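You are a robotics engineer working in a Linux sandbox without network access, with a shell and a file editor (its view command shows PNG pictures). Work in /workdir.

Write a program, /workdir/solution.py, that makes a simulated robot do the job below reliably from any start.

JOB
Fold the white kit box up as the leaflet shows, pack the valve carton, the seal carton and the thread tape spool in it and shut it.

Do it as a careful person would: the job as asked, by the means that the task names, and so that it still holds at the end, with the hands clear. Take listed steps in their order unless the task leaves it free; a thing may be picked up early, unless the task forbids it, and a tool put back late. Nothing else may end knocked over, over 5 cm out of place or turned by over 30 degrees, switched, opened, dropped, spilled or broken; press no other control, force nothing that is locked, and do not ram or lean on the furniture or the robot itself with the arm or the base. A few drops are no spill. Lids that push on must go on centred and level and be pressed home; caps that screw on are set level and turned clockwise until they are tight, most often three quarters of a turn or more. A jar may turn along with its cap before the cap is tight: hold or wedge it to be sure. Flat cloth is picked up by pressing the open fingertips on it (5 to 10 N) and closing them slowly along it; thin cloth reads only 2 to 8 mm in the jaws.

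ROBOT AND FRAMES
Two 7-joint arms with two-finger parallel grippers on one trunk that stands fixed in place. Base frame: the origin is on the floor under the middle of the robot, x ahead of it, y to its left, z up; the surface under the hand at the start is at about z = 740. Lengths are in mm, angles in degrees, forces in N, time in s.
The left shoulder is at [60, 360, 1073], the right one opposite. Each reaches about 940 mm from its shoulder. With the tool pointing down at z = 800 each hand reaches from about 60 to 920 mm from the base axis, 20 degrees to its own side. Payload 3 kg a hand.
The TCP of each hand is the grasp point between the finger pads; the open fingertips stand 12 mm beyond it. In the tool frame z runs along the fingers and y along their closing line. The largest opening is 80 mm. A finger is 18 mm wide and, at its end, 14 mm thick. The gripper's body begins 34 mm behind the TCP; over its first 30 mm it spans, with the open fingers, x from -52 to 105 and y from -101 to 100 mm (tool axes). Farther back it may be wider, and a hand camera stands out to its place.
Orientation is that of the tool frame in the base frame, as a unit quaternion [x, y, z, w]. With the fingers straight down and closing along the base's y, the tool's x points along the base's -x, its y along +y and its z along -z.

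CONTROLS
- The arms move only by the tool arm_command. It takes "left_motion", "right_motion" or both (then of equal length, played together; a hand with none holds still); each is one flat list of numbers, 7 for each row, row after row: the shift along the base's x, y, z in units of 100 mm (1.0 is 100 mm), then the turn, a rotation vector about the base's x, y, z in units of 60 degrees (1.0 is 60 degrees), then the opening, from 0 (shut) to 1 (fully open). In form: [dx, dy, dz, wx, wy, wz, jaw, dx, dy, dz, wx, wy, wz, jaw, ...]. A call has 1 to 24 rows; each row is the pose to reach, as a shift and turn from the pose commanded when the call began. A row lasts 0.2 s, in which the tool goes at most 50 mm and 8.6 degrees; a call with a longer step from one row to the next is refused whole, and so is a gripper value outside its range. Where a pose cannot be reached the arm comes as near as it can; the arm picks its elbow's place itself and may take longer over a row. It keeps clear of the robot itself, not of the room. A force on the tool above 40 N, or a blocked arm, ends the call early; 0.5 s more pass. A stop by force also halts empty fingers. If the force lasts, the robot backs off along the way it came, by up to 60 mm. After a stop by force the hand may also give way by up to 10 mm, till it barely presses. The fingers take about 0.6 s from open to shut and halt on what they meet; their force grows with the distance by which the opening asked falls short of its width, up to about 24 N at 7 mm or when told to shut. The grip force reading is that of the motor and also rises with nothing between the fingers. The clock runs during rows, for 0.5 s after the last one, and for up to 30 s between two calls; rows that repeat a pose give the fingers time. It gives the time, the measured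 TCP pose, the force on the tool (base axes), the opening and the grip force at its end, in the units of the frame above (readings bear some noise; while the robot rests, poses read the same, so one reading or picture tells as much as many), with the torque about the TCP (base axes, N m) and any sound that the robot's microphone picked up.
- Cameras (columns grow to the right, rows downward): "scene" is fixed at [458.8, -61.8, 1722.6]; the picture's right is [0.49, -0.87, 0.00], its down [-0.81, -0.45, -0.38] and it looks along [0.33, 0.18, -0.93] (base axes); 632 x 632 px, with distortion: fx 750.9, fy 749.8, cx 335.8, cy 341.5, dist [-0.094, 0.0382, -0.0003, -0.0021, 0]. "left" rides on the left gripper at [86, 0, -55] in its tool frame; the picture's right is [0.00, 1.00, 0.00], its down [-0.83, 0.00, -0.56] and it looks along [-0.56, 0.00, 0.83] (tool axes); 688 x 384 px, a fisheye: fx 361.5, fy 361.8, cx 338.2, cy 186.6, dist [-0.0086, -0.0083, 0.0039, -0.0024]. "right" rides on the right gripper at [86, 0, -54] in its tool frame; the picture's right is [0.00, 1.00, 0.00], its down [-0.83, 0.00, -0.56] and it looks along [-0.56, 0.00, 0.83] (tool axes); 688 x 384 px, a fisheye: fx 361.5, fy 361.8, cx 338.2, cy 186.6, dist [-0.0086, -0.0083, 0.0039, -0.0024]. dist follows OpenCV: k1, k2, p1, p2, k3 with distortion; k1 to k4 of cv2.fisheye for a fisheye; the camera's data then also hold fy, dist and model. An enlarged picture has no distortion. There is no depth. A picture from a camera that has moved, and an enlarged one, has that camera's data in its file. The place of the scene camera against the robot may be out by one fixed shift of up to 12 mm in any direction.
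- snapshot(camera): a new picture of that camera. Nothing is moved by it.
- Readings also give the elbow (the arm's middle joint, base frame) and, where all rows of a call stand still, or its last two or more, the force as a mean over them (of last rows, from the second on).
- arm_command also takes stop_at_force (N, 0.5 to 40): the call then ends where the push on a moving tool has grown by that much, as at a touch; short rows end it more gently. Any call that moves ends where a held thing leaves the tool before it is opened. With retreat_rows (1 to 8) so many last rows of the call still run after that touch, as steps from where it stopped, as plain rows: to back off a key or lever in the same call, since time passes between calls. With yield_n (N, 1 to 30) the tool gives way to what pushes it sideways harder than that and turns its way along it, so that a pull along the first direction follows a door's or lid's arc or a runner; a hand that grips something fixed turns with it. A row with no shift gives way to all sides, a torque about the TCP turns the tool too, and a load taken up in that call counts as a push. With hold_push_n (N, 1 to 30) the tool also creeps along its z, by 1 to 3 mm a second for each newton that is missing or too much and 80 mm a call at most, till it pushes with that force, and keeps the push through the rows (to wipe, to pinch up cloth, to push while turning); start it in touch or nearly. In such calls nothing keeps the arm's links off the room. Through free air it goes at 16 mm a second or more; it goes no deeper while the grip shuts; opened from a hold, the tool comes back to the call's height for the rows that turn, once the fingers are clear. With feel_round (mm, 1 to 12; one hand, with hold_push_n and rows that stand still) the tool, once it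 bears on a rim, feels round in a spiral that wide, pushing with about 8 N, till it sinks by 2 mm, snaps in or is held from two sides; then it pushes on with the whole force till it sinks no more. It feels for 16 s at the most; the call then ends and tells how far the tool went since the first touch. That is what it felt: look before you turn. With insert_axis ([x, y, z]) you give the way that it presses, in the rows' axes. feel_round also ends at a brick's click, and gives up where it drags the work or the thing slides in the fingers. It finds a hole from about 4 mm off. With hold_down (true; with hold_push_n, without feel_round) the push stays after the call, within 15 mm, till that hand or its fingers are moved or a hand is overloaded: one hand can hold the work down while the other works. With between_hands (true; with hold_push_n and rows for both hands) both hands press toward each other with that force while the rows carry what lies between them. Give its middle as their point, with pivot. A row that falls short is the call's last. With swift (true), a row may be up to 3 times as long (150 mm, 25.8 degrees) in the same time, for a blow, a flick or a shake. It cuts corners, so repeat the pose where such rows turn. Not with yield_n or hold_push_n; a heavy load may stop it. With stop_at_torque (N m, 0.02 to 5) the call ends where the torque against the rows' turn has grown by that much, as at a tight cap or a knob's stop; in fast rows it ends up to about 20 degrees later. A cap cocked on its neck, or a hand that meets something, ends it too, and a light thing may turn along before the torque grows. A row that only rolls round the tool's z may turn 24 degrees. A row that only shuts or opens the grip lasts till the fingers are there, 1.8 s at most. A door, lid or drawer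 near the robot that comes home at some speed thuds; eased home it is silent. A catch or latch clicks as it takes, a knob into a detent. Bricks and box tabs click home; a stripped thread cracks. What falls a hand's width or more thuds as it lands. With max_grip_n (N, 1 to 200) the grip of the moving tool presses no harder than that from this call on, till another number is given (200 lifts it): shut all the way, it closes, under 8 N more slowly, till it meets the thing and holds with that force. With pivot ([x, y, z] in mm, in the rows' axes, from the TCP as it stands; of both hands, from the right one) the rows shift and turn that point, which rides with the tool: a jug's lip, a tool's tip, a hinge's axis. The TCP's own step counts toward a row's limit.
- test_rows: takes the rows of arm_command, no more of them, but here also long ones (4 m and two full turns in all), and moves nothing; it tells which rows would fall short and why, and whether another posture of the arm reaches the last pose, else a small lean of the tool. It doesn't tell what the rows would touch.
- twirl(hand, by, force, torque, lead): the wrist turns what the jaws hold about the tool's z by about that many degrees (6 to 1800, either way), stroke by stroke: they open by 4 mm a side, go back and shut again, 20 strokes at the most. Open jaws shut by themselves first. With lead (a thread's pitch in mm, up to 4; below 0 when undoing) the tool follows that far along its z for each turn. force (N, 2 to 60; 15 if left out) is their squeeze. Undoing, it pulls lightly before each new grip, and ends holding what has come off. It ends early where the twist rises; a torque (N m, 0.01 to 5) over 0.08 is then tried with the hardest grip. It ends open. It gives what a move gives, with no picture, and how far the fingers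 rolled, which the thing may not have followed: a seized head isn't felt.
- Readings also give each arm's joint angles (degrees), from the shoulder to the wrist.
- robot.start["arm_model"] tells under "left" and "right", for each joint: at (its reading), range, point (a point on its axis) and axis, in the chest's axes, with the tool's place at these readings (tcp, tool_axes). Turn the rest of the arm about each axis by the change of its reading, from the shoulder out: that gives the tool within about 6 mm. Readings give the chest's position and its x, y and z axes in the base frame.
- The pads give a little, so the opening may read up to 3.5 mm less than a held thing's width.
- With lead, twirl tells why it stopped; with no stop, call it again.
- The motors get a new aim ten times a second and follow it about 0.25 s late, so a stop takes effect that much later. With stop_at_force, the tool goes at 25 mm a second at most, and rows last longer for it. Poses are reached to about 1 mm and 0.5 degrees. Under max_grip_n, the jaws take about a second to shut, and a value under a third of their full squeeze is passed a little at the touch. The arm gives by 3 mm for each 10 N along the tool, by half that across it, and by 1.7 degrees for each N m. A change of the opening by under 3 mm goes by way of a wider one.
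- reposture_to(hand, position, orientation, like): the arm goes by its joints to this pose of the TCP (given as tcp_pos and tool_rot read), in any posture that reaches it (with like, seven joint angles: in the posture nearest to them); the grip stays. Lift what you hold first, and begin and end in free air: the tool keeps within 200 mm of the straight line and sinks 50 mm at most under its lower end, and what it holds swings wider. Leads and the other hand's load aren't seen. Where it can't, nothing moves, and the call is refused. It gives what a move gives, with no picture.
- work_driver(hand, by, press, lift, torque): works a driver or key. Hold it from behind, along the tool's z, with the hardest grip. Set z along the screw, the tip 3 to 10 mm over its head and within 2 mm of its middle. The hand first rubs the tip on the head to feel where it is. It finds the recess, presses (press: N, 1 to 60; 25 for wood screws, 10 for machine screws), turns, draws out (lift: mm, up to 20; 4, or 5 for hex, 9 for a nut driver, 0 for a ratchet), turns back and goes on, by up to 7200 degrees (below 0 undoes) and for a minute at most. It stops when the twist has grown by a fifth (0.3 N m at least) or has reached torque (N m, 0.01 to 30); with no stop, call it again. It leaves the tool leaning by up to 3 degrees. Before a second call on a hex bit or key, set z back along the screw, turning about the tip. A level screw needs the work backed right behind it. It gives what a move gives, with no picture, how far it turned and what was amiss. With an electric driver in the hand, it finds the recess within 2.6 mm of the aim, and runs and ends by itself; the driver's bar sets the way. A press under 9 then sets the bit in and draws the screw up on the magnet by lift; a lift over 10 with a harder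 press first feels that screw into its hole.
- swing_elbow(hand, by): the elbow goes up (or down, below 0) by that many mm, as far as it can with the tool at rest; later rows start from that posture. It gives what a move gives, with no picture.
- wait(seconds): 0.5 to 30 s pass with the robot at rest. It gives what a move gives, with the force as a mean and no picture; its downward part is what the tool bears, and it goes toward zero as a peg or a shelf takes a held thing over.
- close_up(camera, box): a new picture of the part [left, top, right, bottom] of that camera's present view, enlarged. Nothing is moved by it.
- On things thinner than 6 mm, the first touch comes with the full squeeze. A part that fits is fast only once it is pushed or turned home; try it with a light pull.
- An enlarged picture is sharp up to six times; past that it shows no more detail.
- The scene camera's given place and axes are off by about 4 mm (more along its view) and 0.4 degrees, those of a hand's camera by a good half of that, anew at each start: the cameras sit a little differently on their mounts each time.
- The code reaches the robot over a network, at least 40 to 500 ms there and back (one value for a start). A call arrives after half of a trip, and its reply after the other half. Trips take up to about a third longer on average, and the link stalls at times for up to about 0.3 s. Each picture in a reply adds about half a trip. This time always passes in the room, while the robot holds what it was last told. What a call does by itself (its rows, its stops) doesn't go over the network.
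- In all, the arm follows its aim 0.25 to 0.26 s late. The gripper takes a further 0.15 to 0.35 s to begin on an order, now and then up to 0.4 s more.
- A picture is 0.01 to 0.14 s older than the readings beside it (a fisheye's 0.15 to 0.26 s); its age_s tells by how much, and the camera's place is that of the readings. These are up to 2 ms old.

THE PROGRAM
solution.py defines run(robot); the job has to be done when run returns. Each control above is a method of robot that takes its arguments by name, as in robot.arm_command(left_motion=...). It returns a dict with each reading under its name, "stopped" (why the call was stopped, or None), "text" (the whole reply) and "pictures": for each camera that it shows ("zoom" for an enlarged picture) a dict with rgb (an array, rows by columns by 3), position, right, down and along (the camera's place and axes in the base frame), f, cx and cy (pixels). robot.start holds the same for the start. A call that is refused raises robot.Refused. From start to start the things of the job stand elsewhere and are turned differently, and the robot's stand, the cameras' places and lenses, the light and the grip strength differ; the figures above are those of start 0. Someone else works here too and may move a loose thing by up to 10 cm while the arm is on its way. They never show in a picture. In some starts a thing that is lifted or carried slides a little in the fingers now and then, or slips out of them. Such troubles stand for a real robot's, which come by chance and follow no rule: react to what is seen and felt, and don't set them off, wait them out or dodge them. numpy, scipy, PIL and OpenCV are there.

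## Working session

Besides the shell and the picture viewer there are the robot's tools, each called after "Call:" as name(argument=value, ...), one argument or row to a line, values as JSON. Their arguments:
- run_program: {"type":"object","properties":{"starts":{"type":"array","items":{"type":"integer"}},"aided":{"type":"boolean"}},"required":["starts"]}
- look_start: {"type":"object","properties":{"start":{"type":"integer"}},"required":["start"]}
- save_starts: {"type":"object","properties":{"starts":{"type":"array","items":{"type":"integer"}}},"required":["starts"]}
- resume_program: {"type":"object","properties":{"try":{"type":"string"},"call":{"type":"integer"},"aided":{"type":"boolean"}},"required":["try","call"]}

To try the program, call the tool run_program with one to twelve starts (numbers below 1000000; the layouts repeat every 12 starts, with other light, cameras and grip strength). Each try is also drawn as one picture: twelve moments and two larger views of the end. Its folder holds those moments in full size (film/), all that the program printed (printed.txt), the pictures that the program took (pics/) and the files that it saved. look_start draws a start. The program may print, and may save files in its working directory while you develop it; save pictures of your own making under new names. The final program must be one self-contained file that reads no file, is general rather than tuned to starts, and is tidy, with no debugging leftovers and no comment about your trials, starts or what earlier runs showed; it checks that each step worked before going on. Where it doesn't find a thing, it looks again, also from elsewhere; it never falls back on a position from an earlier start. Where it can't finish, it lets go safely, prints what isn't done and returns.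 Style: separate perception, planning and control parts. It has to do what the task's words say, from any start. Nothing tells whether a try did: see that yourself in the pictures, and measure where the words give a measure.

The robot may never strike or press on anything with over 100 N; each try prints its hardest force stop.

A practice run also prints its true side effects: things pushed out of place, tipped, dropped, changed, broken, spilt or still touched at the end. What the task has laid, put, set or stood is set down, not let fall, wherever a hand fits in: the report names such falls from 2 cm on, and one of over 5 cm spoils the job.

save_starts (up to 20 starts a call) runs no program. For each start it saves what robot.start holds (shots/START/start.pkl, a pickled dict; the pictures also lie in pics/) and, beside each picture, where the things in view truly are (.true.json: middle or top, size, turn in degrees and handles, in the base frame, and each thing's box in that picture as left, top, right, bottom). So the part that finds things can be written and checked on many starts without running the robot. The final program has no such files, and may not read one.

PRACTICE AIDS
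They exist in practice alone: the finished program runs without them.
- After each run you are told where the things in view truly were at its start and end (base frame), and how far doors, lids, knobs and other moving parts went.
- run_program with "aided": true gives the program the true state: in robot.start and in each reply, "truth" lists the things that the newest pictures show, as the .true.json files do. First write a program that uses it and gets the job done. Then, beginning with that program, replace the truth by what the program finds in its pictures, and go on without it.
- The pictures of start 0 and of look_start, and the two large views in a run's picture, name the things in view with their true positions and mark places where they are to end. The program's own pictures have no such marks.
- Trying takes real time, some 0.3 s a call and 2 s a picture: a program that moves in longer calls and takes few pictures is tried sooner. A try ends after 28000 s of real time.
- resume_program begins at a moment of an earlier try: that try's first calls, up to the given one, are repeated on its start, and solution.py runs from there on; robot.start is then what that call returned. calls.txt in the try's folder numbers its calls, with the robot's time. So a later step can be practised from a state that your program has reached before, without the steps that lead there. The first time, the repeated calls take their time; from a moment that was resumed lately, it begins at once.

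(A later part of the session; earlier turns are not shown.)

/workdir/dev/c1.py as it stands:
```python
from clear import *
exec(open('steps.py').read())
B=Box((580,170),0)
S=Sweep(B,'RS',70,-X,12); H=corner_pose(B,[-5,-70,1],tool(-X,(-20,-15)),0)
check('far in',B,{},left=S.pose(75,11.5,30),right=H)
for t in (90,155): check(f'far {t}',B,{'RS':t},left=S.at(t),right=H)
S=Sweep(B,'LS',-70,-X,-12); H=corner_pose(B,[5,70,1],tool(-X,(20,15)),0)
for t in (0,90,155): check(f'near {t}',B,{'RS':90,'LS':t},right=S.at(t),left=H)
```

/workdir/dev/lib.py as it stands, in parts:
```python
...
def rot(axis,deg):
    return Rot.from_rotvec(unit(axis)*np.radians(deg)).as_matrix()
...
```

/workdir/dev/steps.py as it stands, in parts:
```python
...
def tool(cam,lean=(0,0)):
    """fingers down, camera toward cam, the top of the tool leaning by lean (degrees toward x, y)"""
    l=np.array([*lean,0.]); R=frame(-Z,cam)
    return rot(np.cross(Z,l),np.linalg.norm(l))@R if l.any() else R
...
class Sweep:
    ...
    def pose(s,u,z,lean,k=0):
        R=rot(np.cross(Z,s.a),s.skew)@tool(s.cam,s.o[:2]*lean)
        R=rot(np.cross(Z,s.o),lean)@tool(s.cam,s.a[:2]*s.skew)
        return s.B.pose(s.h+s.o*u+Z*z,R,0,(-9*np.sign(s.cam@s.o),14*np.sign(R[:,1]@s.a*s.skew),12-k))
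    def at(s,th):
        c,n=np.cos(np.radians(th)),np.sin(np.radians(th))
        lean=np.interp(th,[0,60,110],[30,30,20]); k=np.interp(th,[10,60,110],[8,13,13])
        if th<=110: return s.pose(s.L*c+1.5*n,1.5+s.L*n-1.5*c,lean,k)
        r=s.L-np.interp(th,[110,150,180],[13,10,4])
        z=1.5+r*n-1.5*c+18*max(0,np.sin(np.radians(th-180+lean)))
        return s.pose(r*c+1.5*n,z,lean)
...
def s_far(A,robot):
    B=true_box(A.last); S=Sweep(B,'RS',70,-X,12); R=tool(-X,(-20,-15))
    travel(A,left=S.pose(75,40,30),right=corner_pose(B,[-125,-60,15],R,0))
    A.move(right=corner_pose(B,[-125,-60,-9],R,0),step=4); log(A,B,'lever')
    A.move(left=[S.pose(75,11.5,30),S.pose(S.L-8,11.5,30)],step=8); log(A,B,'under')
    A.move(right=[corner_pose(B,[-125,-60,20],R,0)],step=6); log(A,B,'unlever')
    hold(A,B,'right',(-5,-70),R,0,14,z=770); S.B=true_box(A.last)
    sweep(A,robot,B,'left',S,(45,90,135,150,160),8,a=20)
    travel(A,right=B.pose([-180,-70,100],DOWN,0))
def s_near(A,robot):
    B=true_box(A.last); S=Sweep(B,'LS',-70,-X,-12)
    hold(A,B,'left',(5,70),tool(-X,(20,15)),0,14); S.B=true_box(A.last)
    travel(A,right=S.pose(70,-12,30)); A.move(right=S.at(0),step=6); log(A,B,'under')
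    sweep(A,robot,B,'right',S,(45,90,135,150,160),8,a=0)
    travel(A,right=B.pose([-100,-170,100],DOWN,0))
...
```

View /workdir/start0/pics/000_scene.png

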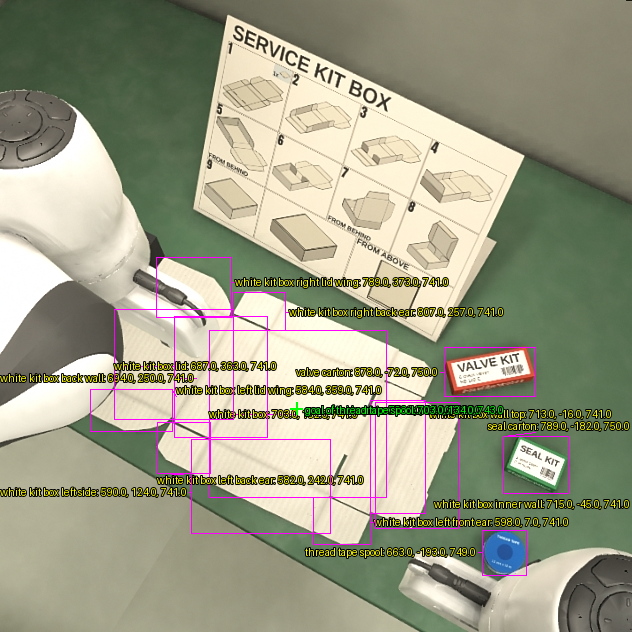

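```bash
cd /workdir; ls tmp pics runs; cat dev/util.py dev/kin.py; ./L 28 | tail -40; cat shots/3/pics/*scene*.true.json | head -c 5000
```

```text
pics:

runs:
002_start0
003_start0
004_start0
005_start0
006_start0
007_start0
008_start0
009_start0
010_start6
011_start6
012_start6
013_start6
014_start6
015_start6
016_start6
017_start6
018_start6
019_start6
020_start3
021_start3
022_start3
023_start3
024_start3
025_start3
026_start3
027_start3
028_start3

tmp:
cmd.json
grip.png
leaf.png
rect.png
scenes0.png
scenes1.png
top.png
import json, numpy as np, cv2
from PIL import Image
def load(path):
    p=json.load(open(path.replace('.png','.json'))); p['rgb']=np.array(Image.open(path).convert('RGB')); return p
def project(p,P):
    P=np.asarray(P,float); d=P-np.asarray(p['position'])
    x=d@np.asarray(p['right']); y=d@np.asarray(p['down']); z=d@np.asarray(p['along'])
    m=p.get('model'); fy=p.get('fy',p['f'])
    if m=='fisheye':
        r=np.hypot(x,y)+1e-9; th=np.arctan2(r,z); k=p['dist']; t2=th*th
        td=th*(1+k[0]*t2+k[1]*t2**2+k[2]*t2**3+k[3]*t2**4); a=x/r*td; b=y/r*td
    else:
        a=x/z; b=y/z
        if m=='radial':
            k1,k2,p1,p2,k3=p['dist']; r2=a*a+b*b; s=1+k1*r2+k2*r2**2+k3*r2**3
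            a,b=a*s+2*p1*a*b+p2*(r2+2*a*a), b*s+p1*(r2+2*b*b)+2*p2*a*b
    return np.stack([p['f']*a+p['cx'],fy*b+p['cy']],-1)
def rect(p,c,yaw,xr,yr,s,z=743):
    a=np.radians(yaw)
    ys=np.arange(yr[1],yr[0],-1/s); xs=np.arange(xr[1],xr[0],-1/s)
    Y,X=np.meshgrid(ys,xs)
    P=np.stack([c[0]+X*np.cos(a)-Y*np.sin(a),c[1]+X*np.sin(a)+Y*np.cos(a),np.full_like(X,z)],-1)
    uv=project(p,P).astype(np.float32)
    return cv2.remap(p['rgb'],uv[...,0],uv[...,1],cv2.INTER_CUBIC)
import pickle,numpy as np
from scipy.optimize import least_squares
from lib import *
S=pickle.load(open('/workdir/shots/0/start.pkl','rb')); M=S['arm_model']; CH=np.array([0,0,1073.1])
def fk(h,q,pts=False):
    m=M[h]; R=np.eye(3); t=np.zeros(3); P=[]
    for i in range(7):
        p=np.array(m['point'][i]); P.append(R@p+t+CH)
        r=rot(m['axis'][i],q[i]-m['at'][i]); t=t+R@(p-r@p); R=R@r
    p=R@m['tcp']+t+CH; Rt=R@np.array(m['tool_axes']).T
    return (p,Rt,np.array(P)) if pts else (p,Rt)
def ik(h,p,R,q0=None):
    m=M[h]; lo,hi=np.array(m['range']).T; q0=np.clip(m['at'] if q0 is None else q0,lo+1,hi-1)
    def f(q):
        a,b=fk(h,q); return np.r_[a-p,np.degrees(Rot.from_matrix(b@R.T).as_rotvec())*3,(q-q0)*0.003]
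    r=least_squares(f,q0,bounds=(lo,hi),x_scale=10,max_nfev=80); return r.x,np.linalg.norm(r.fun[:6])
if __name__=='__main__':
    for lean in (0,10,20,30,45):
        for x in range(840,1100,10):
            q,e=ik('right',[x,-360,755],rot(Y,-lean)@DOWN)
            if e>1: break
            ql=q
        print(lean,x-10-60,ql)
    for z in (800,850,950):
        for x in range(840,1100,10):
            q,e=ik('right',[x,-360,z],DOWN)
            if e>1: break
        print('z',z,x-70)
/workdir/runs/028_start3 13:52
== far2 #38
hooked   #40 |l |r | box 575,169,742 yaw 1 tilt 0 LS=77.4 RS=65.9 RW=0.7
seated   #42 |l F0.7,3.5,19.9 e1.6,0.3,8.3 g78.9 |r | box 575,169,741 yaw 1 tilt 0 RS=67.2
STOP row 2 (left hand): th
ABORT    #43 |l F-1.0,0.2,3.8 g72.2 |r | RS=73.0
{"time_s": 0.0, "things": [{"name": "white kit box", "centre": [703.0, 162.0, 741.0], "size": [173.0, 183.0, 3.0], "yaw": 24.0, "tilt": 0, "foot_top_z": [740.0, 743.0], "box": [227, 292, 346, 406]}, {"name": "valve carton", "centre": [843.0, -149.0, 750.0], "size": [115.0, 44.0, 21.0], "yaw": -60.0, "tilt": 0, "foot_top_z": [740.0, 761.0], "box": [429, 279, 496, 323]}, {"name": "white kit box inside", "top": [703.0, 164.0, 743.0], "size": [146.0, 146.0], "yaw": 24.0}, {"name": "seal carton", "centre": [715.0, -105.0, 750.0], "size": [70.0, 48.0, 20.0], "yaw": -107.0, "tilt": 0, "foot_top_z": [740.0, 760.0], "box": [408, 342, 455, 384]}, {"name": "thread tape spool", "centre": [709.0, -192.0, 749.0], "size": [53.0, 53.0, 18.0], "yaw": -99.0, "tilt": 0, "foot_top_z": [740.0, 758.0], "box": [463, 359, 494, 389]}, {"name": "white kit box left back ear", "centre": [553.0, 224.0, 741.0], "handles": [[553.0, 249.0, 741.0]], "moves": "turns", "axis": [0.91, 0.4, 0.0], "pivot": [564.0, 197.0, 741.0], "now": 0.0, "shut_open":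 [90.0, 0.0], "box": [216, 407, 254, 438]}, {"name": "white kit box left lid wing", "centre": [515.0, 335.0, 741.0], "handles": [[495.0, 340.0, 741.0]], "moves": "turns", "axis": [-0.4, 0.91, 0.0], "pivot": [535.0, 340.0, 741.0], "now": 0.0, "shut_open": [90.0, 0.0], "box": [180, 411, 214, 437]}, {"name": "white kit box back wall", "centre": [656.0, 270.0, 741.0], "moves": "turns", "axis": [0.91, 0.4, 0.0], "pivot": [666.0, 246.0, 741.0], "now": -0.0, "shut_open": [90.0, 0.0], "box": [199, 317, 247, 413]}, {"name": "white kit box lid", "centre": [610.0, 374.0, 741.0], "moves": "turns", "axis": [0.91, 0.4, 0.0], "pivot": [645.0, 294.0, 741.0], "now": -0.0, "shut_open": [90.0, 0.0], "box": [146, 325, 216, 420]}, {"name": "white kit box left side", "centre": [600.0, 116.0, 741.0], "moves": "turns", "axis": [-0.4, 0.91, 0.0], "pivot": [624.0, 127.0, 741.0], "now": -0.0, "shut_open": [90.0, 0.0], "box": [248, 380, 352, 434]}, {"name": "white kit box lid flap", "centre": [566.0, 473.0, 741.0], "handles": [[560.0, 486.0, 741.0]], "moves": "turns", "axis": [0.91, 0.4, 0.0], "pivot": [575.0, 453.0, 741.0], "now": 0.0, "shut_open": [90.0, 0.0]}, {"name": "white kit box right back ear", "centre": [759.0, 315.0, 741.0], "handles": [[746.0, 334.0, 741.0]], "moves": "turns", "axis": [0.91, 0.4, 0.0], "pivot": [772.0, 289.0, 741.0], "now": 0.0, "shut_open": [90.0, 0.0], "box": [194, 292, 228, 323]}, {"name": "white kit box right lid wing", "centre": [703.0, 418.0, 741.0], "handles": [[712.0, 436.0, 741.0]], "moves": "turns", "axis": [0.4, -0.91, 0.0], "pivot": [685.0, 407.0, 741.0], "now": 0.0, "shut_open": [90.0, 0.0], "box": [146, 311, 196, 333]}, {"name": "white kit box left front ear", "centre": [648.0, 9.0, 741.0], "handles": [[666.0, -8.0, 741.0]], "moves": "turns", "axis": [-0.91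, -0.4, 0.0], "pivot": [635.0, 35.0, 741.0], "now": -0.0, "shut_open": [90.0, 0.0], "box": [345, 374, 382, 408]}, {"name": "white kit box right side", "centre": [807.0, 208.0, 741.0], "moves": "turns", "axis": [0.4, -0.91, 0.0], "pivot": [783.0, 197.0, 741.0], "now": -0.0, "shut_open": [90.0, 0.0], "box": [222, 268, 321, 316]}, {"name": "white kit box front wall", "centre": [751.0, 54.0, 741.0], "moves": "turns", "axis": [-0.91, -0.4, 0.0], "pivot": [741.0, 78.0, 741.0], "now": -0.0, "shut_open": [90.0, 0.0], "box": [322, 286, 375, 381]}]}
```

View /workdir/tmp/leaf.png

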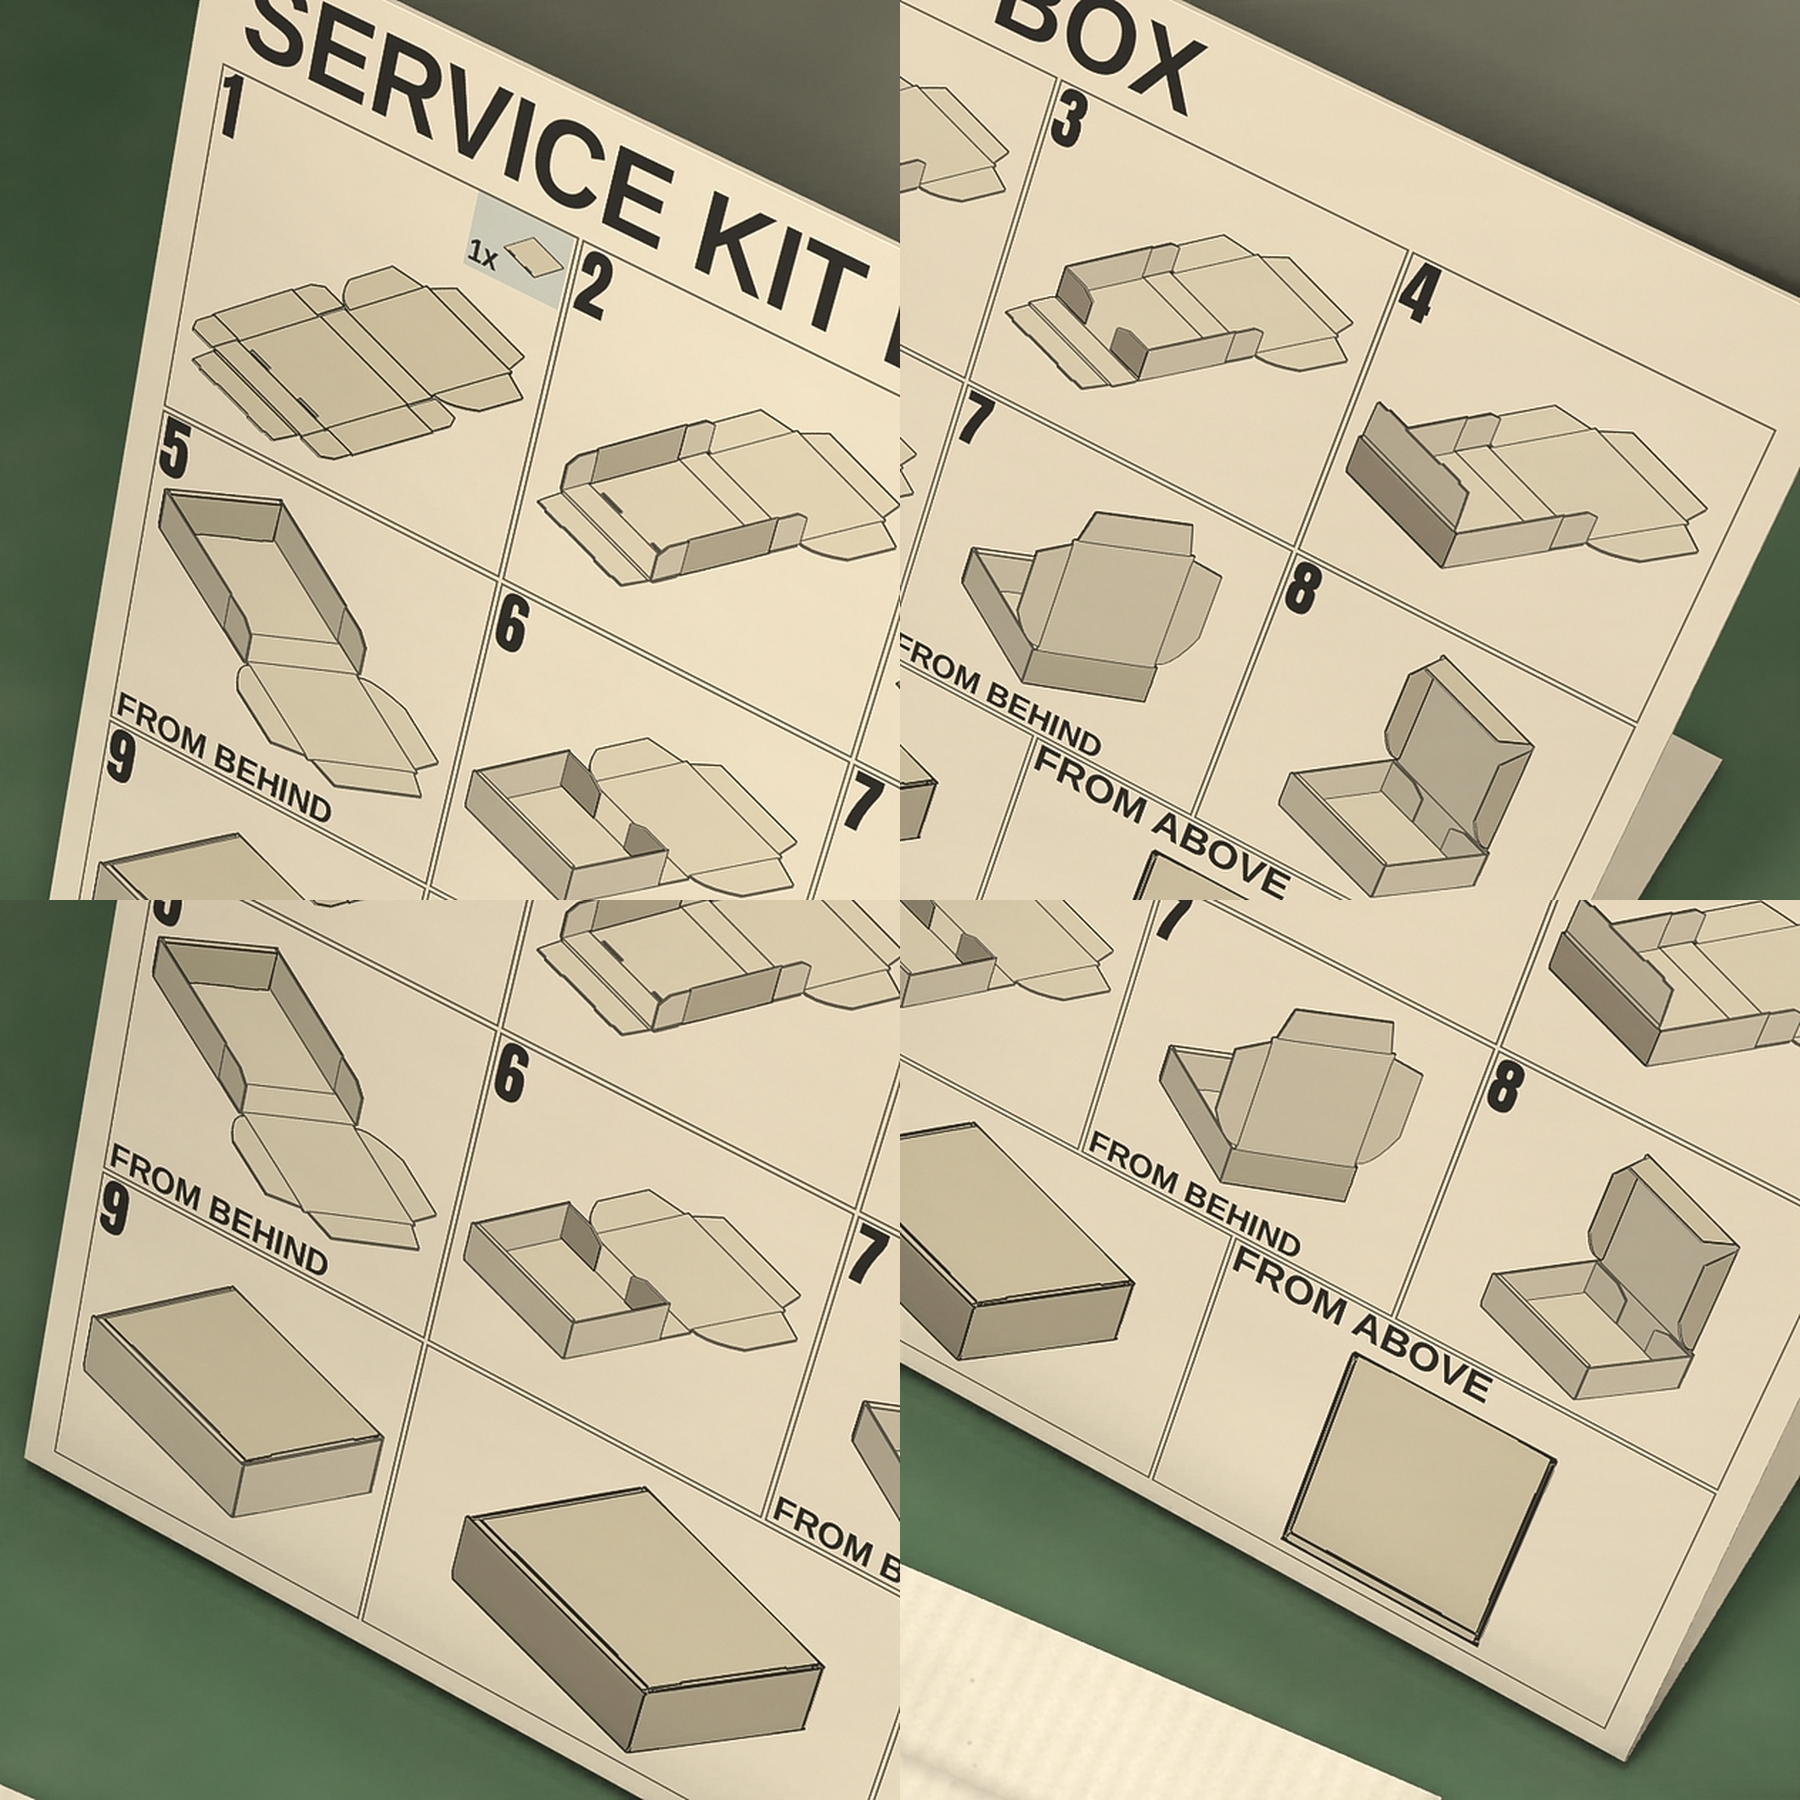

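View /workdir/tmp/grip.png

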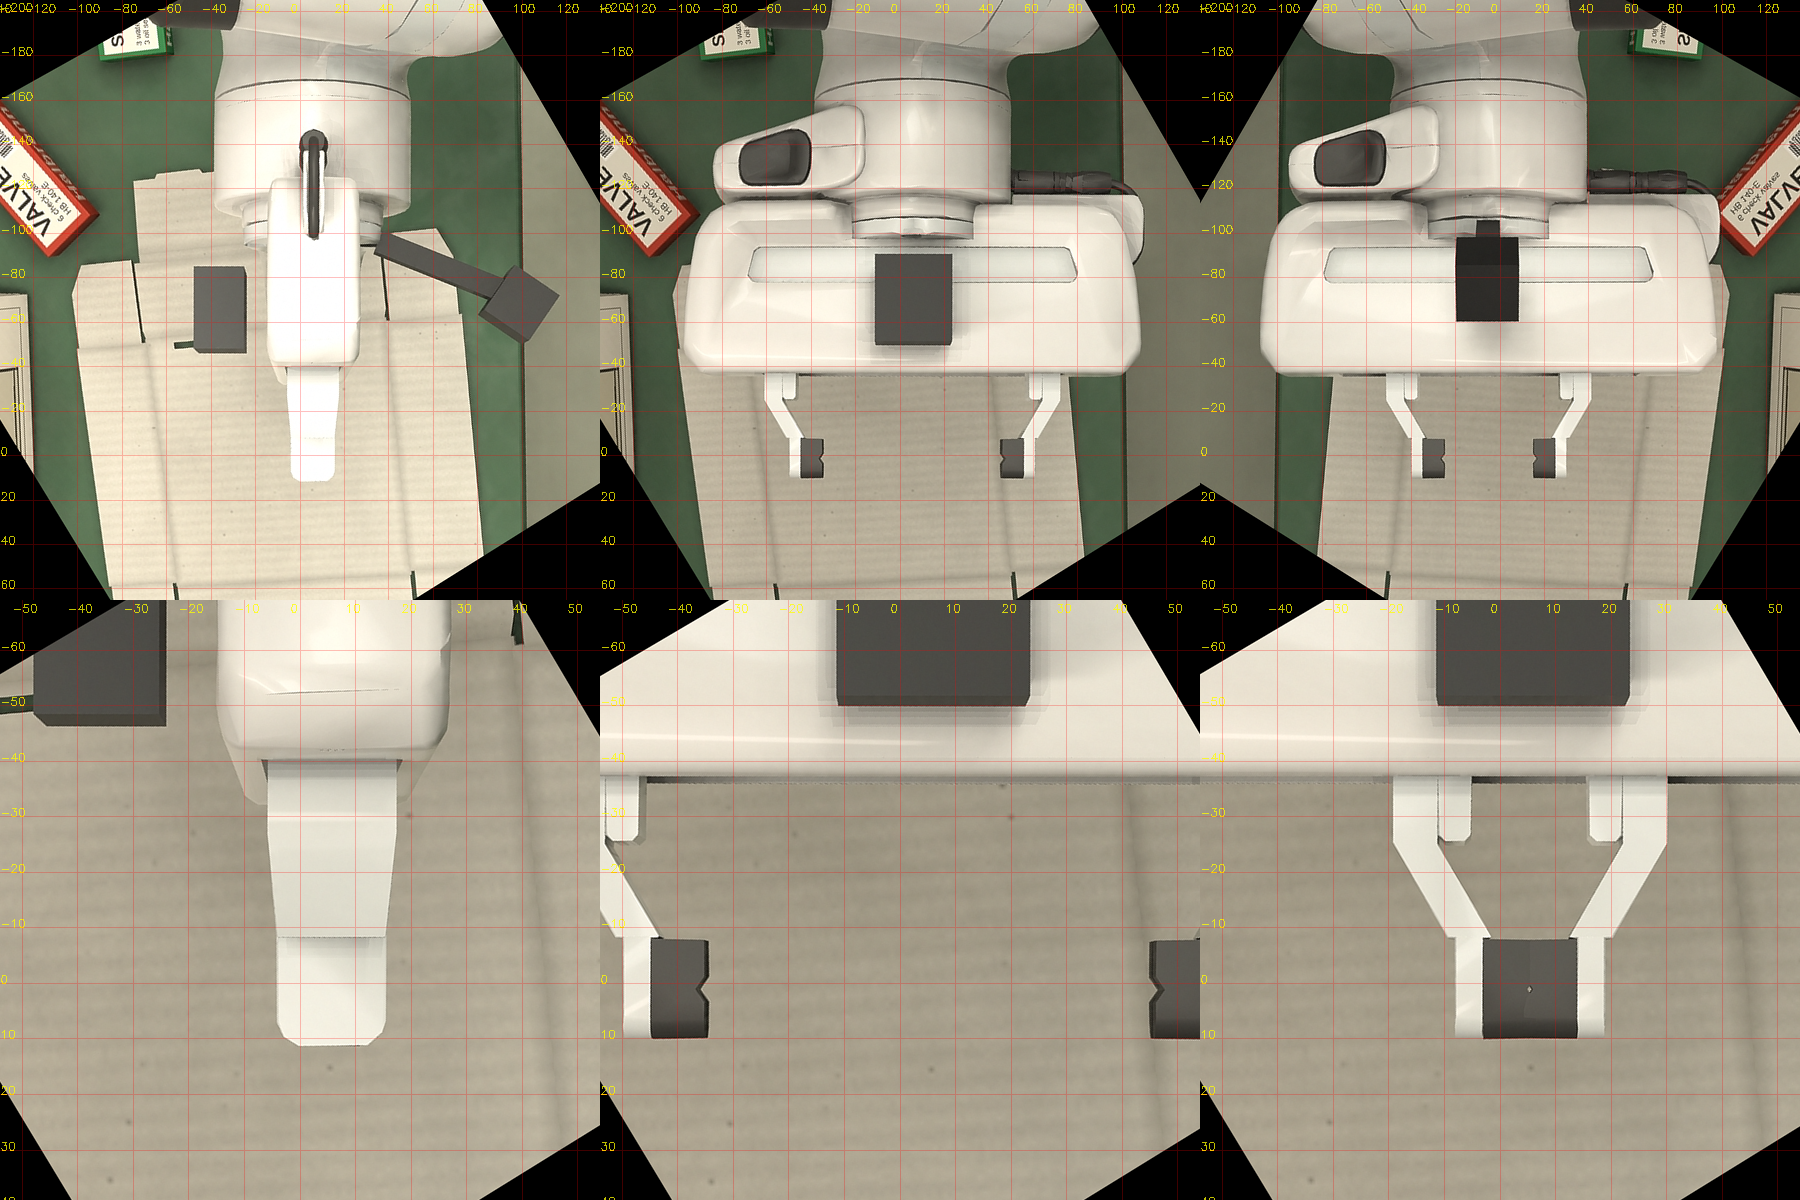

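```bash
cd /workdir; ./L 20 | head -40; ./L 17 | tail -30
```

```text
/workdir/runs/020_start3 13:52
== place
box 703.4,162.1,740.0 23.8
pressed  t7 |l F-1.2,-0.2,6.2 e-1.0,-0.4,3.4 |r F-2.3,0.8,4.8 e-1.0,0.5,4.0 | box 704,162,742 yaw 24 tilt 0
dragged  t14 |l F0.1,-0.1,8.7 e1.0,-0.5,3.2 |r F1.0,-1.3,7.7 e2.8,-2.0,3.8 | box 602,168,742 yaw 5 tilt 0
lifted   t16 |l e1.0,-1.3,0.6 |r | box 601,168,742 yaw 5 tilt 0
box 601.0,167.8,740.0 5.3
pressed  t21 |l F-1.8,0.7,6.5 e1.1,0.4,2.3 |r F0.6,0.4,5.8 e0.3,0.2,3.2 | box 601,168,741 yaw 5 tilt 0
dragged  t24 |l F1.6,-1.1,5.1 e0.2,-0.0,2.7 |r F2.9,-2.3,5.6 e1.6,-1.0,3.2 | box 585,169,742 yaw 2 tilt 0
lifted   t25 |l e-0.7,-1.2,-1.0 |r | box 584,169,742 yaw 2 tilt 0
box 584.4,169.5,740.0 1.6
pressed  t29 |l F-2.4,-2.1,6.9 e1.1,-1.2,2.3 |r F-1.1,-1.6,5.4 e0.9,-1.0,3.2 | box 584,169,741 yaw 2 tilt 0
dragged  t31 |l F-1.2,-1.6,6.8 e0.7,0.1,2.0 |r F2.2,-1.3,5.6 e1.6,-0.1,2.9 | box 581,170,741 yaw 1 tilt 0
lifted   t32 |l e1.4,-0.9,0.1 |r | box 581,171,742 yaw 0 tilt 0
== far
lever    t38 |l F1.1,0.3,1.0 e2.0,-1.0,-0.1 |r F0.7,1.1,-0.2 | box 578,170,752 yaw 0 tilt 12
down     t40 |l e0.5,0.7,-1.8 |r F0.6,0.4,1.6 | box 579,170,749 yaw 0 tilt 9 LS=-4.8
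hooked   t42 |l e-0.7,-1.3,-0.8 |r | box 578,170,751 yaw 0 tilt 11 LS=-2.6
unlever  t45 |l e-0.6,-1.1,-0.9 |r e-1.3,-1.7,-0.8 | box 579,170,748 yaw 0 tilt 8 LS=-1.4
seated   t49 |l F-0.5,1.0,17.3 e1.0,-1.3,9.1 |r e-1.0,-1.7,-0.6 | box 581,170,741 yaw 0 tilt 0 RS=34.0
90 G0    t52 |l F5.9,-1.0,16.5 e2.3,-1.0,8.0 g44.3 |r e-0.9,-1.7,-0.7 | box 575,170,741 yaw 0 tilt 0 RS=77.4
135 G2   t55 |l F2.4,-0.7,17.2 e2.5,-1.0,9.2 |r e-1.0,-1.9,-0.7 | box 574,170,741 yaw 0 tilt 0 RS=114.0
held     t64 |l F3.1,-0.8,18.7 e2.5,-0.9,9.2 |r e-1.0,-1.8,-0.7 |
released t68 |l |r e-0.8,-1.6,-0.8 | box 570,170,742 yaw 0 tilt 0 RS=66.4
== near
hooked   t73 |l |r e-0.8,-1.7,-0.8 | box 573,171,741 yaw 0 tilt 0
seated   t77 |l F-3.4,1.9,17.3 e0.4,-0.8,6.8 rot2 g79.3 |r e-1.1,-1.7,-0.6 | box 572,169,741 yaw 1 tilt 0 LS=33.6
90 G0    t80 |l F-4.7,1.4,19.0 e0.5,-0.9,6.2 |r e-1.1,-1.8,-0.6 | box 573,169,741 yaw 1 tilt 0 LS=87.1
135 G2   t83 |l F-7.6,2.2,20.8 e-0.7,-1.4,7.4 g24.4 |r e-1.1,-1.8,-0.6 | LS=130.6
held     t92 |l F-5.9,2.4,20.4 e-0.4,-1.4,7.3 g24.0 |r e-1.1,-1.8,-0.6 | box 573,169,742 yaw 1 tilt 0 LS=131.4
released t96 |l |r e-0.8,-1.7,-0.8 | box 575,169,742 yaw 1 tilt 0 LS=77.4 RS=65.9
== fears
hold     t102 |l F-2.2,0.2,12.1 e1.1,-0.9,4.9 |r e-1.0,-1.8,-0.7 | box 575,169,741 yaw 1 tilt 0 RW=0.7
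ear a    t109 |l F-5.1,7.2,15.7 e0.1,2.8,5.1 g78.6 |r F6.4,-15.1,4.8 e5.1,-8.8,2.4 g62.8 | box 568,174,744 yaw -3 tilt 2 RS=105.7 RFE=30.1 FW=-7.8 WT=4.3 IW=1.7 BW=1.8
STOP row 10 (left hand): the force on the tool passed its limit at 40 N (t
ear b    t112 |l F0.5,1.2,-0.7 |r | box 537,228,742 yaw -14 tilt 0 LS=76.8 RS=72.0 RFE=14.0 RBE=-1.0 FW=0.0 WT=1.0 BW=-0.0
ear c    t114 |l F-1.1,0.3,1.0 e0.4,-0.8,1.3 g76.8 |r | box 534,234,742 yaw -14 tilt 0 RS=65.8
ear d    t118 |l g76.8 |r e1.1,-2.3,1.0 | box 514,240,742 yaw -19 tilt 0 RS=66.4 IW=1.2
ear a    t123 |l e0.6,-0.8,1.3 g76.8 |r e1.5,-0.2,0.1 g64.7 | box 560,245,741 yaw -10 tilt 0 LS=78.7 LFE=1.7 RFE=13.4
ear b    t125 |l F0.6,-0.8,-0.8 e0.5,-0.7,1.3 g76.8 |r e-0.4,-42.8,0.5 g71.7 | box 572,249,741 yaw -7 tilt 0 RS=65.9
->20     t24 |l F-0.6,1.3,16.4 e2.8,0.3,7.5 |r F-2.6,0.2,-2.8 e-1.4,-0.3,-0.8 | box 614,166,748 yaw -1 tilt 4 LS=13.0 RBE=4.0 BW=4.2
->45     t27 |l F2.0,-0.2,15.8 e3.4,-0.0,7.1 |r F-4.1,-3.5,-2.1 e-1.9,-0.3,-0.3 | box 616,166,747 yaw -1 tilt 4 LS=32.6
->70     t29 |l F4.0,0.2,12.1 e3.4,-0.2,6.1 |r F-3.3,-1.3,-1.0 | box 616,166,744 yaw 0 tilt 1 LS=57.8 RBE=1.4 BW=1.4
->90     t31 |l F3.9,0.3,11.4 e3.4,-0.0,5.7 |r F-4.1,-1.0,-1.8 | box 616,166,741 yaw 0 tilt 0 LS=75.8 BW=0.1
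->75     t33 |l F3.4,-0.4,12.1 e3.3,-0.1,6.0 |r F-0.5,-0.2,-2.5 | box 616,166,743 yaw 0 tilt 1 LS=62.2 BW=1.1
->60     t35 |l F2.9,0.4,11.6 e3.3,-0.1,5.6 |r F-1.6,-0.8,-0.6 | box 616,166,741 yaw 0 tilt 0 LS=50.7 BW=0.1
->30     t38 |l F3.2,1.0,12.3 e3.2,-0.1,5.6 |r F0.5,0.7,1.1 | LS=37.7
wait     t59 |l F2.2,0.4,13.0 e3.0,-0.0,5.5 |r |
->90     t62 |l F2.2,0.3,12.3 e3.0,-0.2,5.5 |r F-3.0,0.2,0.6 e-1.8,-0.3,0.5 | LS=75.2
->110    t65 |l F1.8,-1.0,12.3 e3.1,-0.2,5.5 |r F-2.5,-1.0,0.4 e-1.3,0.5,1.2 | box 617,166,741 yaw 0 tilt 0 LS=93.6
->135    t67 |l F3.2,-0.3,11.4 e3.0,-0.2,5.5 |r F-2.1,1.1,5.4 e-1.1,1.6,3.3 | LS=119.3
->115    t69 |l F2.4,-0.9,11.9 e3.0,-0.4,5.5 |r F-3.4,0.1,-0.6 | box 617,166,741 yaw 1 tilt 0 LS=99.4
->95     t72 |l F2.7,-0.2,11.9 e3.0,-0.4,5.5 |r F-1.2,-0.2,-0.7 | LS=78.9
->45     t75 |l F1.8,-0.0,12.9 e2.9,-0.3,5.5 |r | LS=62.6
wait     t95 |l F1.4,-0.7,12.9 e2.7,-0.3,5.5 |r |
->135    t100 |l F1.9,0.1,13.0 e2.7,-0.3,5.5 |r F-2.8,0.2,4.2 e-0.8,0.9,2.3 | LS=120.0
held     t131 |l F2.6,0.7,12.2 e2.6,-0.4,5.5 |r F-1.2,0.8,3.2 e-0.6,0.5,1.9 |
->45     t136 |l F1.8,-0.1,12.7 e2.6,-0.4,5.5 |r | LS=70.8
wait     t157 |l F0.0,-0.6,12.0 e2.5,-0.5,5.5 |r |
->150    t163 |l F1.6,-0.5,12.0 e2.4,-0.6,5.6 |r F-2.0,1.4,6.8 e-0.6,1.1,3.5 | LS=135.5 LFE=-2.2 LBE=-2.2
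->165    t165 |l F1.7,-0.9,11.8 e2.4,-0.6,5.6 |r F-4.5,-2.5,14.7 e-1.1,1.4,8.8 | LS=145.4 LFE=-23.6 LBE=-23.5
STOP row 4 (left hand): the force on the tool passed its limit at 40 N (th
->175    t166 |l F2.0,-5.1,5.6 g12.9 |r F-0.1,-0.8,6.9 | box 626,170,741 yaw 4 tilt 0 LS=139.4 LFE=-16.1 LBE=-16.1 FW=0.6
STOP row 2 (left hand): the force on the tool passed its limit at 40 N (th
->140    t167 |l F-1.9,1.2,2.9 |r F-0.4,-0.8,4.8 | box 631,169,741 yaw 5 tilt 0 LS=140.7 LFE=-16.7 LBE=-16.6
->110    t170 |l F-0.1,-0.3,2.1 |r e-1.0,0.3,-2.8 | LS=82.9 LFE=-16.0 LBE=-15.9
->60     t173 |l F-1.1,0.6,1.9 |r e-0.3,0.2,-3.1 |
wait     t194 |l F-0.4,0.7,1.6 |r e-0.3,0.2,-3.1 |
wait     t214 |l F1.1,-0.9,1.5 |r F-0.7,1.4,-0.2 e-0.3,0.2,-3.1 |
dict_keys(['stopped', 'text', 'right hand would fall short', 'truth', 'pictures']) right hand would fall short: row 2, 3, 4 (row 2: the arm would meet the other arm; short by 6.0 mm and 0.0 degrees; no clear posture reaches the last pose from here; it does with the tool turned by [20.0, -22.0, 6.0] degrees about the base axes)
```

```bash
cd /workdir; python - <<'E'
s=open('dev/steps.py').read()
s=s.replace("        R=rot(np.cross(Z,s.a),s.skew)@tool(s.cam,s.o[:2]*lean)\n","")
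s=s.replace("[30,30,20]","[25,25,20]").replace("S.pose(75,40,30)","S.pose(66,40,25)").replace("S.pose(75,11.5,30),S.pose(S.L-8,11.5,30)","S.pose(66,10.5,25),S.pose(S.L-8,10.5,25)").replace("S.pose(70,-12,30)","S.pose(70,-12,25)")
s=s.replace("(45,90,135,150,160)","(45,90,125,140,148)")
open('dev/steps.py','w').write(s)
E
cd dev; sed -i 's/S.pose(75,11.5,30)/S.pose(66,10.5,25)/' c1.py; python c1.py; cd ..; ./B "place far near"
```

```text
far in
  left ik 0.0 q3 2 q4 51 q7 5 table 23 card: body-RBE 48 body-RW 52 body-RS 55
  right ik 0.0 q3 -2 q4 105 q7 55 table 17 card: body-IW 15 body-WT 18 body-FW 20
  hands: cam-body 99 stalk-body 127 fore-body 128 cam-block 133
far 90
  left ik 0.0 q3 -1 q4 88 q7 1 table 57 card: body-RBE 24 body-RS 30 body-RW 57
  right ik 0.0 q3 -2 q4 105 q7 55 table 17 card: body-IW 15 body-WT 18 body-FW 20
  hands: cam-body 44 stalk-body 71 body-block 77 fing-body 90
far 155
  left ik 0.0 q3 -1 q4 100 q7 -2 table 37 card: body-RBE 32 body-LID 36 body-RW 36
  right ik 0.0 q3 -2 q4 105 q7 55 table 17 card: body-IW 15 body-WT 18 body-FW 20
  hands: cam-body 34 body-block 39 stalk-body 54 body-body 54
near 0
  right ik 0.0 q3 -13 q4 119 q7 10 table 99 card: body-LFE 26 body-LS 33 block-LS 50
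  left ik 0.0 q3 1 q4 113 q7 -9 table 17 card: block-RS 15 block-RBE 15 body-LID 15
  hands: cam-body 88 stalk-body 117 body-block 125 cam-block 127
near 90
  right ik 0.0 q3 -16 q4 121 q7 63 table 99 card: body-LFE 24 body-LS 30 block-LS 47
  left ik 0.0 q3 1 q4 113 q7 -9 table 17 card: block-RS 15 block-RBE 15 body-LID 15
  hands: cam-body 35 stalk-body 62 body-block 74 fore-body 90
near 155
  right ik 0.0 q3 -9 q4 115 q7 60 table 49 card: body-LFE 32 body-IW 36 body-WT 37
  left ik 0.0 q3 1 q4 113 q7 -9 table 17 card: block-RS 15 block-RBE 15 body-LID 15
  hands: cam-body 30 body-block 38 stalk-body 50 body-body 54
```

Call:
run_program(
  starts=[3],
  aided=true,
)

```text
start 3: the program ran to its end; ended at 106 s after 50 calls; force stops 0; side effects: kit box is still touched; picture: runs/029_start3/film.png
truly, at the start (base frame, mm): white kit box middle [703.0, 162.0, 741.0], turned 24.0 degrees; valve carton middle [843.0, -149.0, 750.0], turned -60.0 degrees; white kit box inside top [703.0, 164.0, 743.0], turned 24.0 degrees; seal carton middle [715.0, -105.0, 750.0], turned -107.0 degrees; thread tape spool middle [709.0, -192.0, 749.0], turned -99.0 degrees; white kit box left back ear middle [553.0, 224.0, 741.0], turned to 0.0 degrees (shut 90.0, open 0.0); white kit box left lid wing middle [515.0, 335.0, 741.0], turned to 0.0 degrees (shut 90.0, open 0.0); white kit box back wall middle [656.0, 270.0, 741.0], turned to -0.0 degrees (shut 90.0, open 0.0); white kit box lid middle [610.0, 374.0, 741.0], turned to -0.0 degrees (shut 90.0, open 0.0); white kit box left side middle [600.0, 116.0, 741.0], turned to -0.0 degrees (shut 90.0, open 0.0); white kit box lid flap middle [566.0, 473.0, 741.0], turned to 0.0 degrees (shut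 90.0, open 0.0); white kit box right back ear middle [759.0, 315.0, 741.0], turned to 0.0 degrees (shut 90.0, open 0.0); white kit box right lid wing middle [703.0, 418.0, 741.0], turned to 0.0 degrees (shut 90.0, open 0.0); white kit box left front ear middle [648.0, 9.0, 741.0], turned to -0.0 degrees (shut 90.0, open 0.0); white kit box right side middle [807.0, 208.0, 741.0], turned to -0.0 degrees (shut 90.0, open 0.0); white kit box front wall middle [751.0, 54.0, 741.0], turned to -0.0 degrees (shut 90.0, open 0.0)
truly, at the end (base frame, mm): white kit box middle [580.0, 172.0, 741.0], turned 4.0 degrees; valve carton middle [843.0, -149.0, 750.0], turned -60.0 degrees; white kit box inside top [580.0, 174.0, 743.0], turned 4.0 degrees; seal carton middle [715.0, -105.0, 750.0], turned -107.0 degrees; thread tape spool middle [709.0, -192.0, 749.0], turned -99.0 degrees; white kit box back wall middle [572.0, 290.0, 741.0], turned to 0.1 degrees (shut 90.0, open 0.0); white kit box left front ear middle [476.0, 47.0, 741.0], turned to -0.1 degrees (shut 90.0, open 0.0); white kit box right back ear middle [685.0, 297.0, 742.0], turned to 1.2 degrees (shut 90.0, open 0.0); white kit box left back ear middle [459.0, 282.0, 741.0], turned to -0.0 degrees (shut 90.0, open 0.0); white kit box right side middle [693.0, 180.0, 742.0], turned to 0.0 degrees (shut 90.0, open 0.0); white kit box left side middle [467.0, 164.0, 741.0], turned to -0.7 degrees (shut 90.0, open 0.0); white kit box inner wall middle [592.0, -5.0, 742.0], turned to -0.1 degrees (shut 90.0, open 0.0); white kit box wall top middle [590.0, 25.0, 742.0], turned to 0.0 degrees (shut 90.0, open 0.0); white kit box front wall middle [588.0, 54.0, 742.0], turned to 0.4 degrees (shut 90.0, open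 0.0); white kit box lid middle [564.0, 403.0, 742.0], turned to -0.1 degrees (shut 90.0, open 0.0); white kit box right lid wing middle [666.0, 414.0, 742.0], turned to 0.2 degrees (shut 90.0, open 0.0)
truly, parts that move: white kit box left back ear turns from 90 (shut) to 0 (open) degrees: 0 at the start, 0 to 0 on the way, -0 at the end; white kit box left lid wing turns from 90 (shut) to 0 (open) degrees: 0 at the start, 0 to 0.1 on the way, 0.1 at the end; white kit box back wall turns from 90 (shut) to 0 (open) degrees: -0 at the start, -2.1 to 0.3 on the way, 0.1 at the end; white kit box lid turns from 90 (shut) to 0 (open) degrees: -0 at the start, -0.4 to -0 on the way, -0.1 at the end; white kit box left side turns from 90 (shut) to 0 (open) degrees: -0 at the start, -0.7 to -0 on the way, -0.7 at the end; white kit box lid flap turns from 90 (shut) to 0 (open) degrees: 0 at the start, 0 to 0 on the way, 0 at the end; white kit box right back ear turns from 90 (shut) to 0 (open) degrees: 0 at the start, 0 to 1.2 on the way, 1.2 at the end; white kit box right lid wing turns from 90 (shut) to 0 (open) degrees: 0 at the start, 0 to 0.2 on the way, 0.2 at the end
```

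```bash
cd /workdir; ./L | tail -n +14
```

```text
lifted   #18 |l |r | box 581,171,742 yaw 0 tilt 0
== far #18
lever    #20 |l |r | box 579,171,749 yaw 0 tilt 9
under    #21 |l |r |
unlever  #22 |l |r | box 579,171,748 yaw 0 tilt 7
hold     #26 |l |r F-2.1,-1.6,12.8 e1.4,1.3,7.2 | box 575,172,741 yaw 2 tilt 0 RFE=1.3 FW=1.0
->45     #27 |l |r F-1.0,-1.9,12.6 e1.4,1.3,7.2 |
->90     #28 |l |r F-2.1,-1.4,13.0 e1.5,1.4,7.2 | box 575,173,741 yaw 2 tilt 0
->125    #29 |l |r F-2.6,-1.9,12.8 e1.5,1.4,7.2 |
->140    #30 |l |r F-1.2,-1.0,12.6 e1.5,1.4,7.2 |
->148    #31 |l |r F-1.6,-1.0,13.7 e1.5,1.4,7.2 |
held     #32 |l |r F-0.4,-1.2,12.8 e1.6,1.6,7.2 |
back     #33 |l |r F-0.9,-0.5,12.5 e1.7,1.6,7.2 |
== near #34
hold     #40 |l F-5.2,0.3,13.5 e0.3,0.0,4.5 |r | box 575,172,741 yaw 2 tilt 0
under    #42 |l F-4.5,0.6,14.3 e0.8,-0.0,4.8 |r |
->45     #43 |l F2.5,0.0,11.7 e3.4,0.4,4.8 |r | box 580,172,741 yaw 4 tilt 0 LS=-0.7 RBE=1.2 FW=0.4
->90     #44 |l F0.3,0.7,13.1 e3.3,0.4,4.8 |r |
->125    #45 |l F1.4,-0.3,11.9 e3.3,0.4,4.8 |r |
->140    #46 |l F2.1,0.1,11.0 e3.3,0.4,4.8 |r |
->148    #47 |l F0.7,0.3,11.5 e3.3,0.4,4.8 |r |
held     #48 |l F0.7,0.1,11.6 e3.1,0.4,4.8 |r |
back     #49 |l F2.2,-0.3,11.8 e3.1,0.4,4.8 |r |
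```

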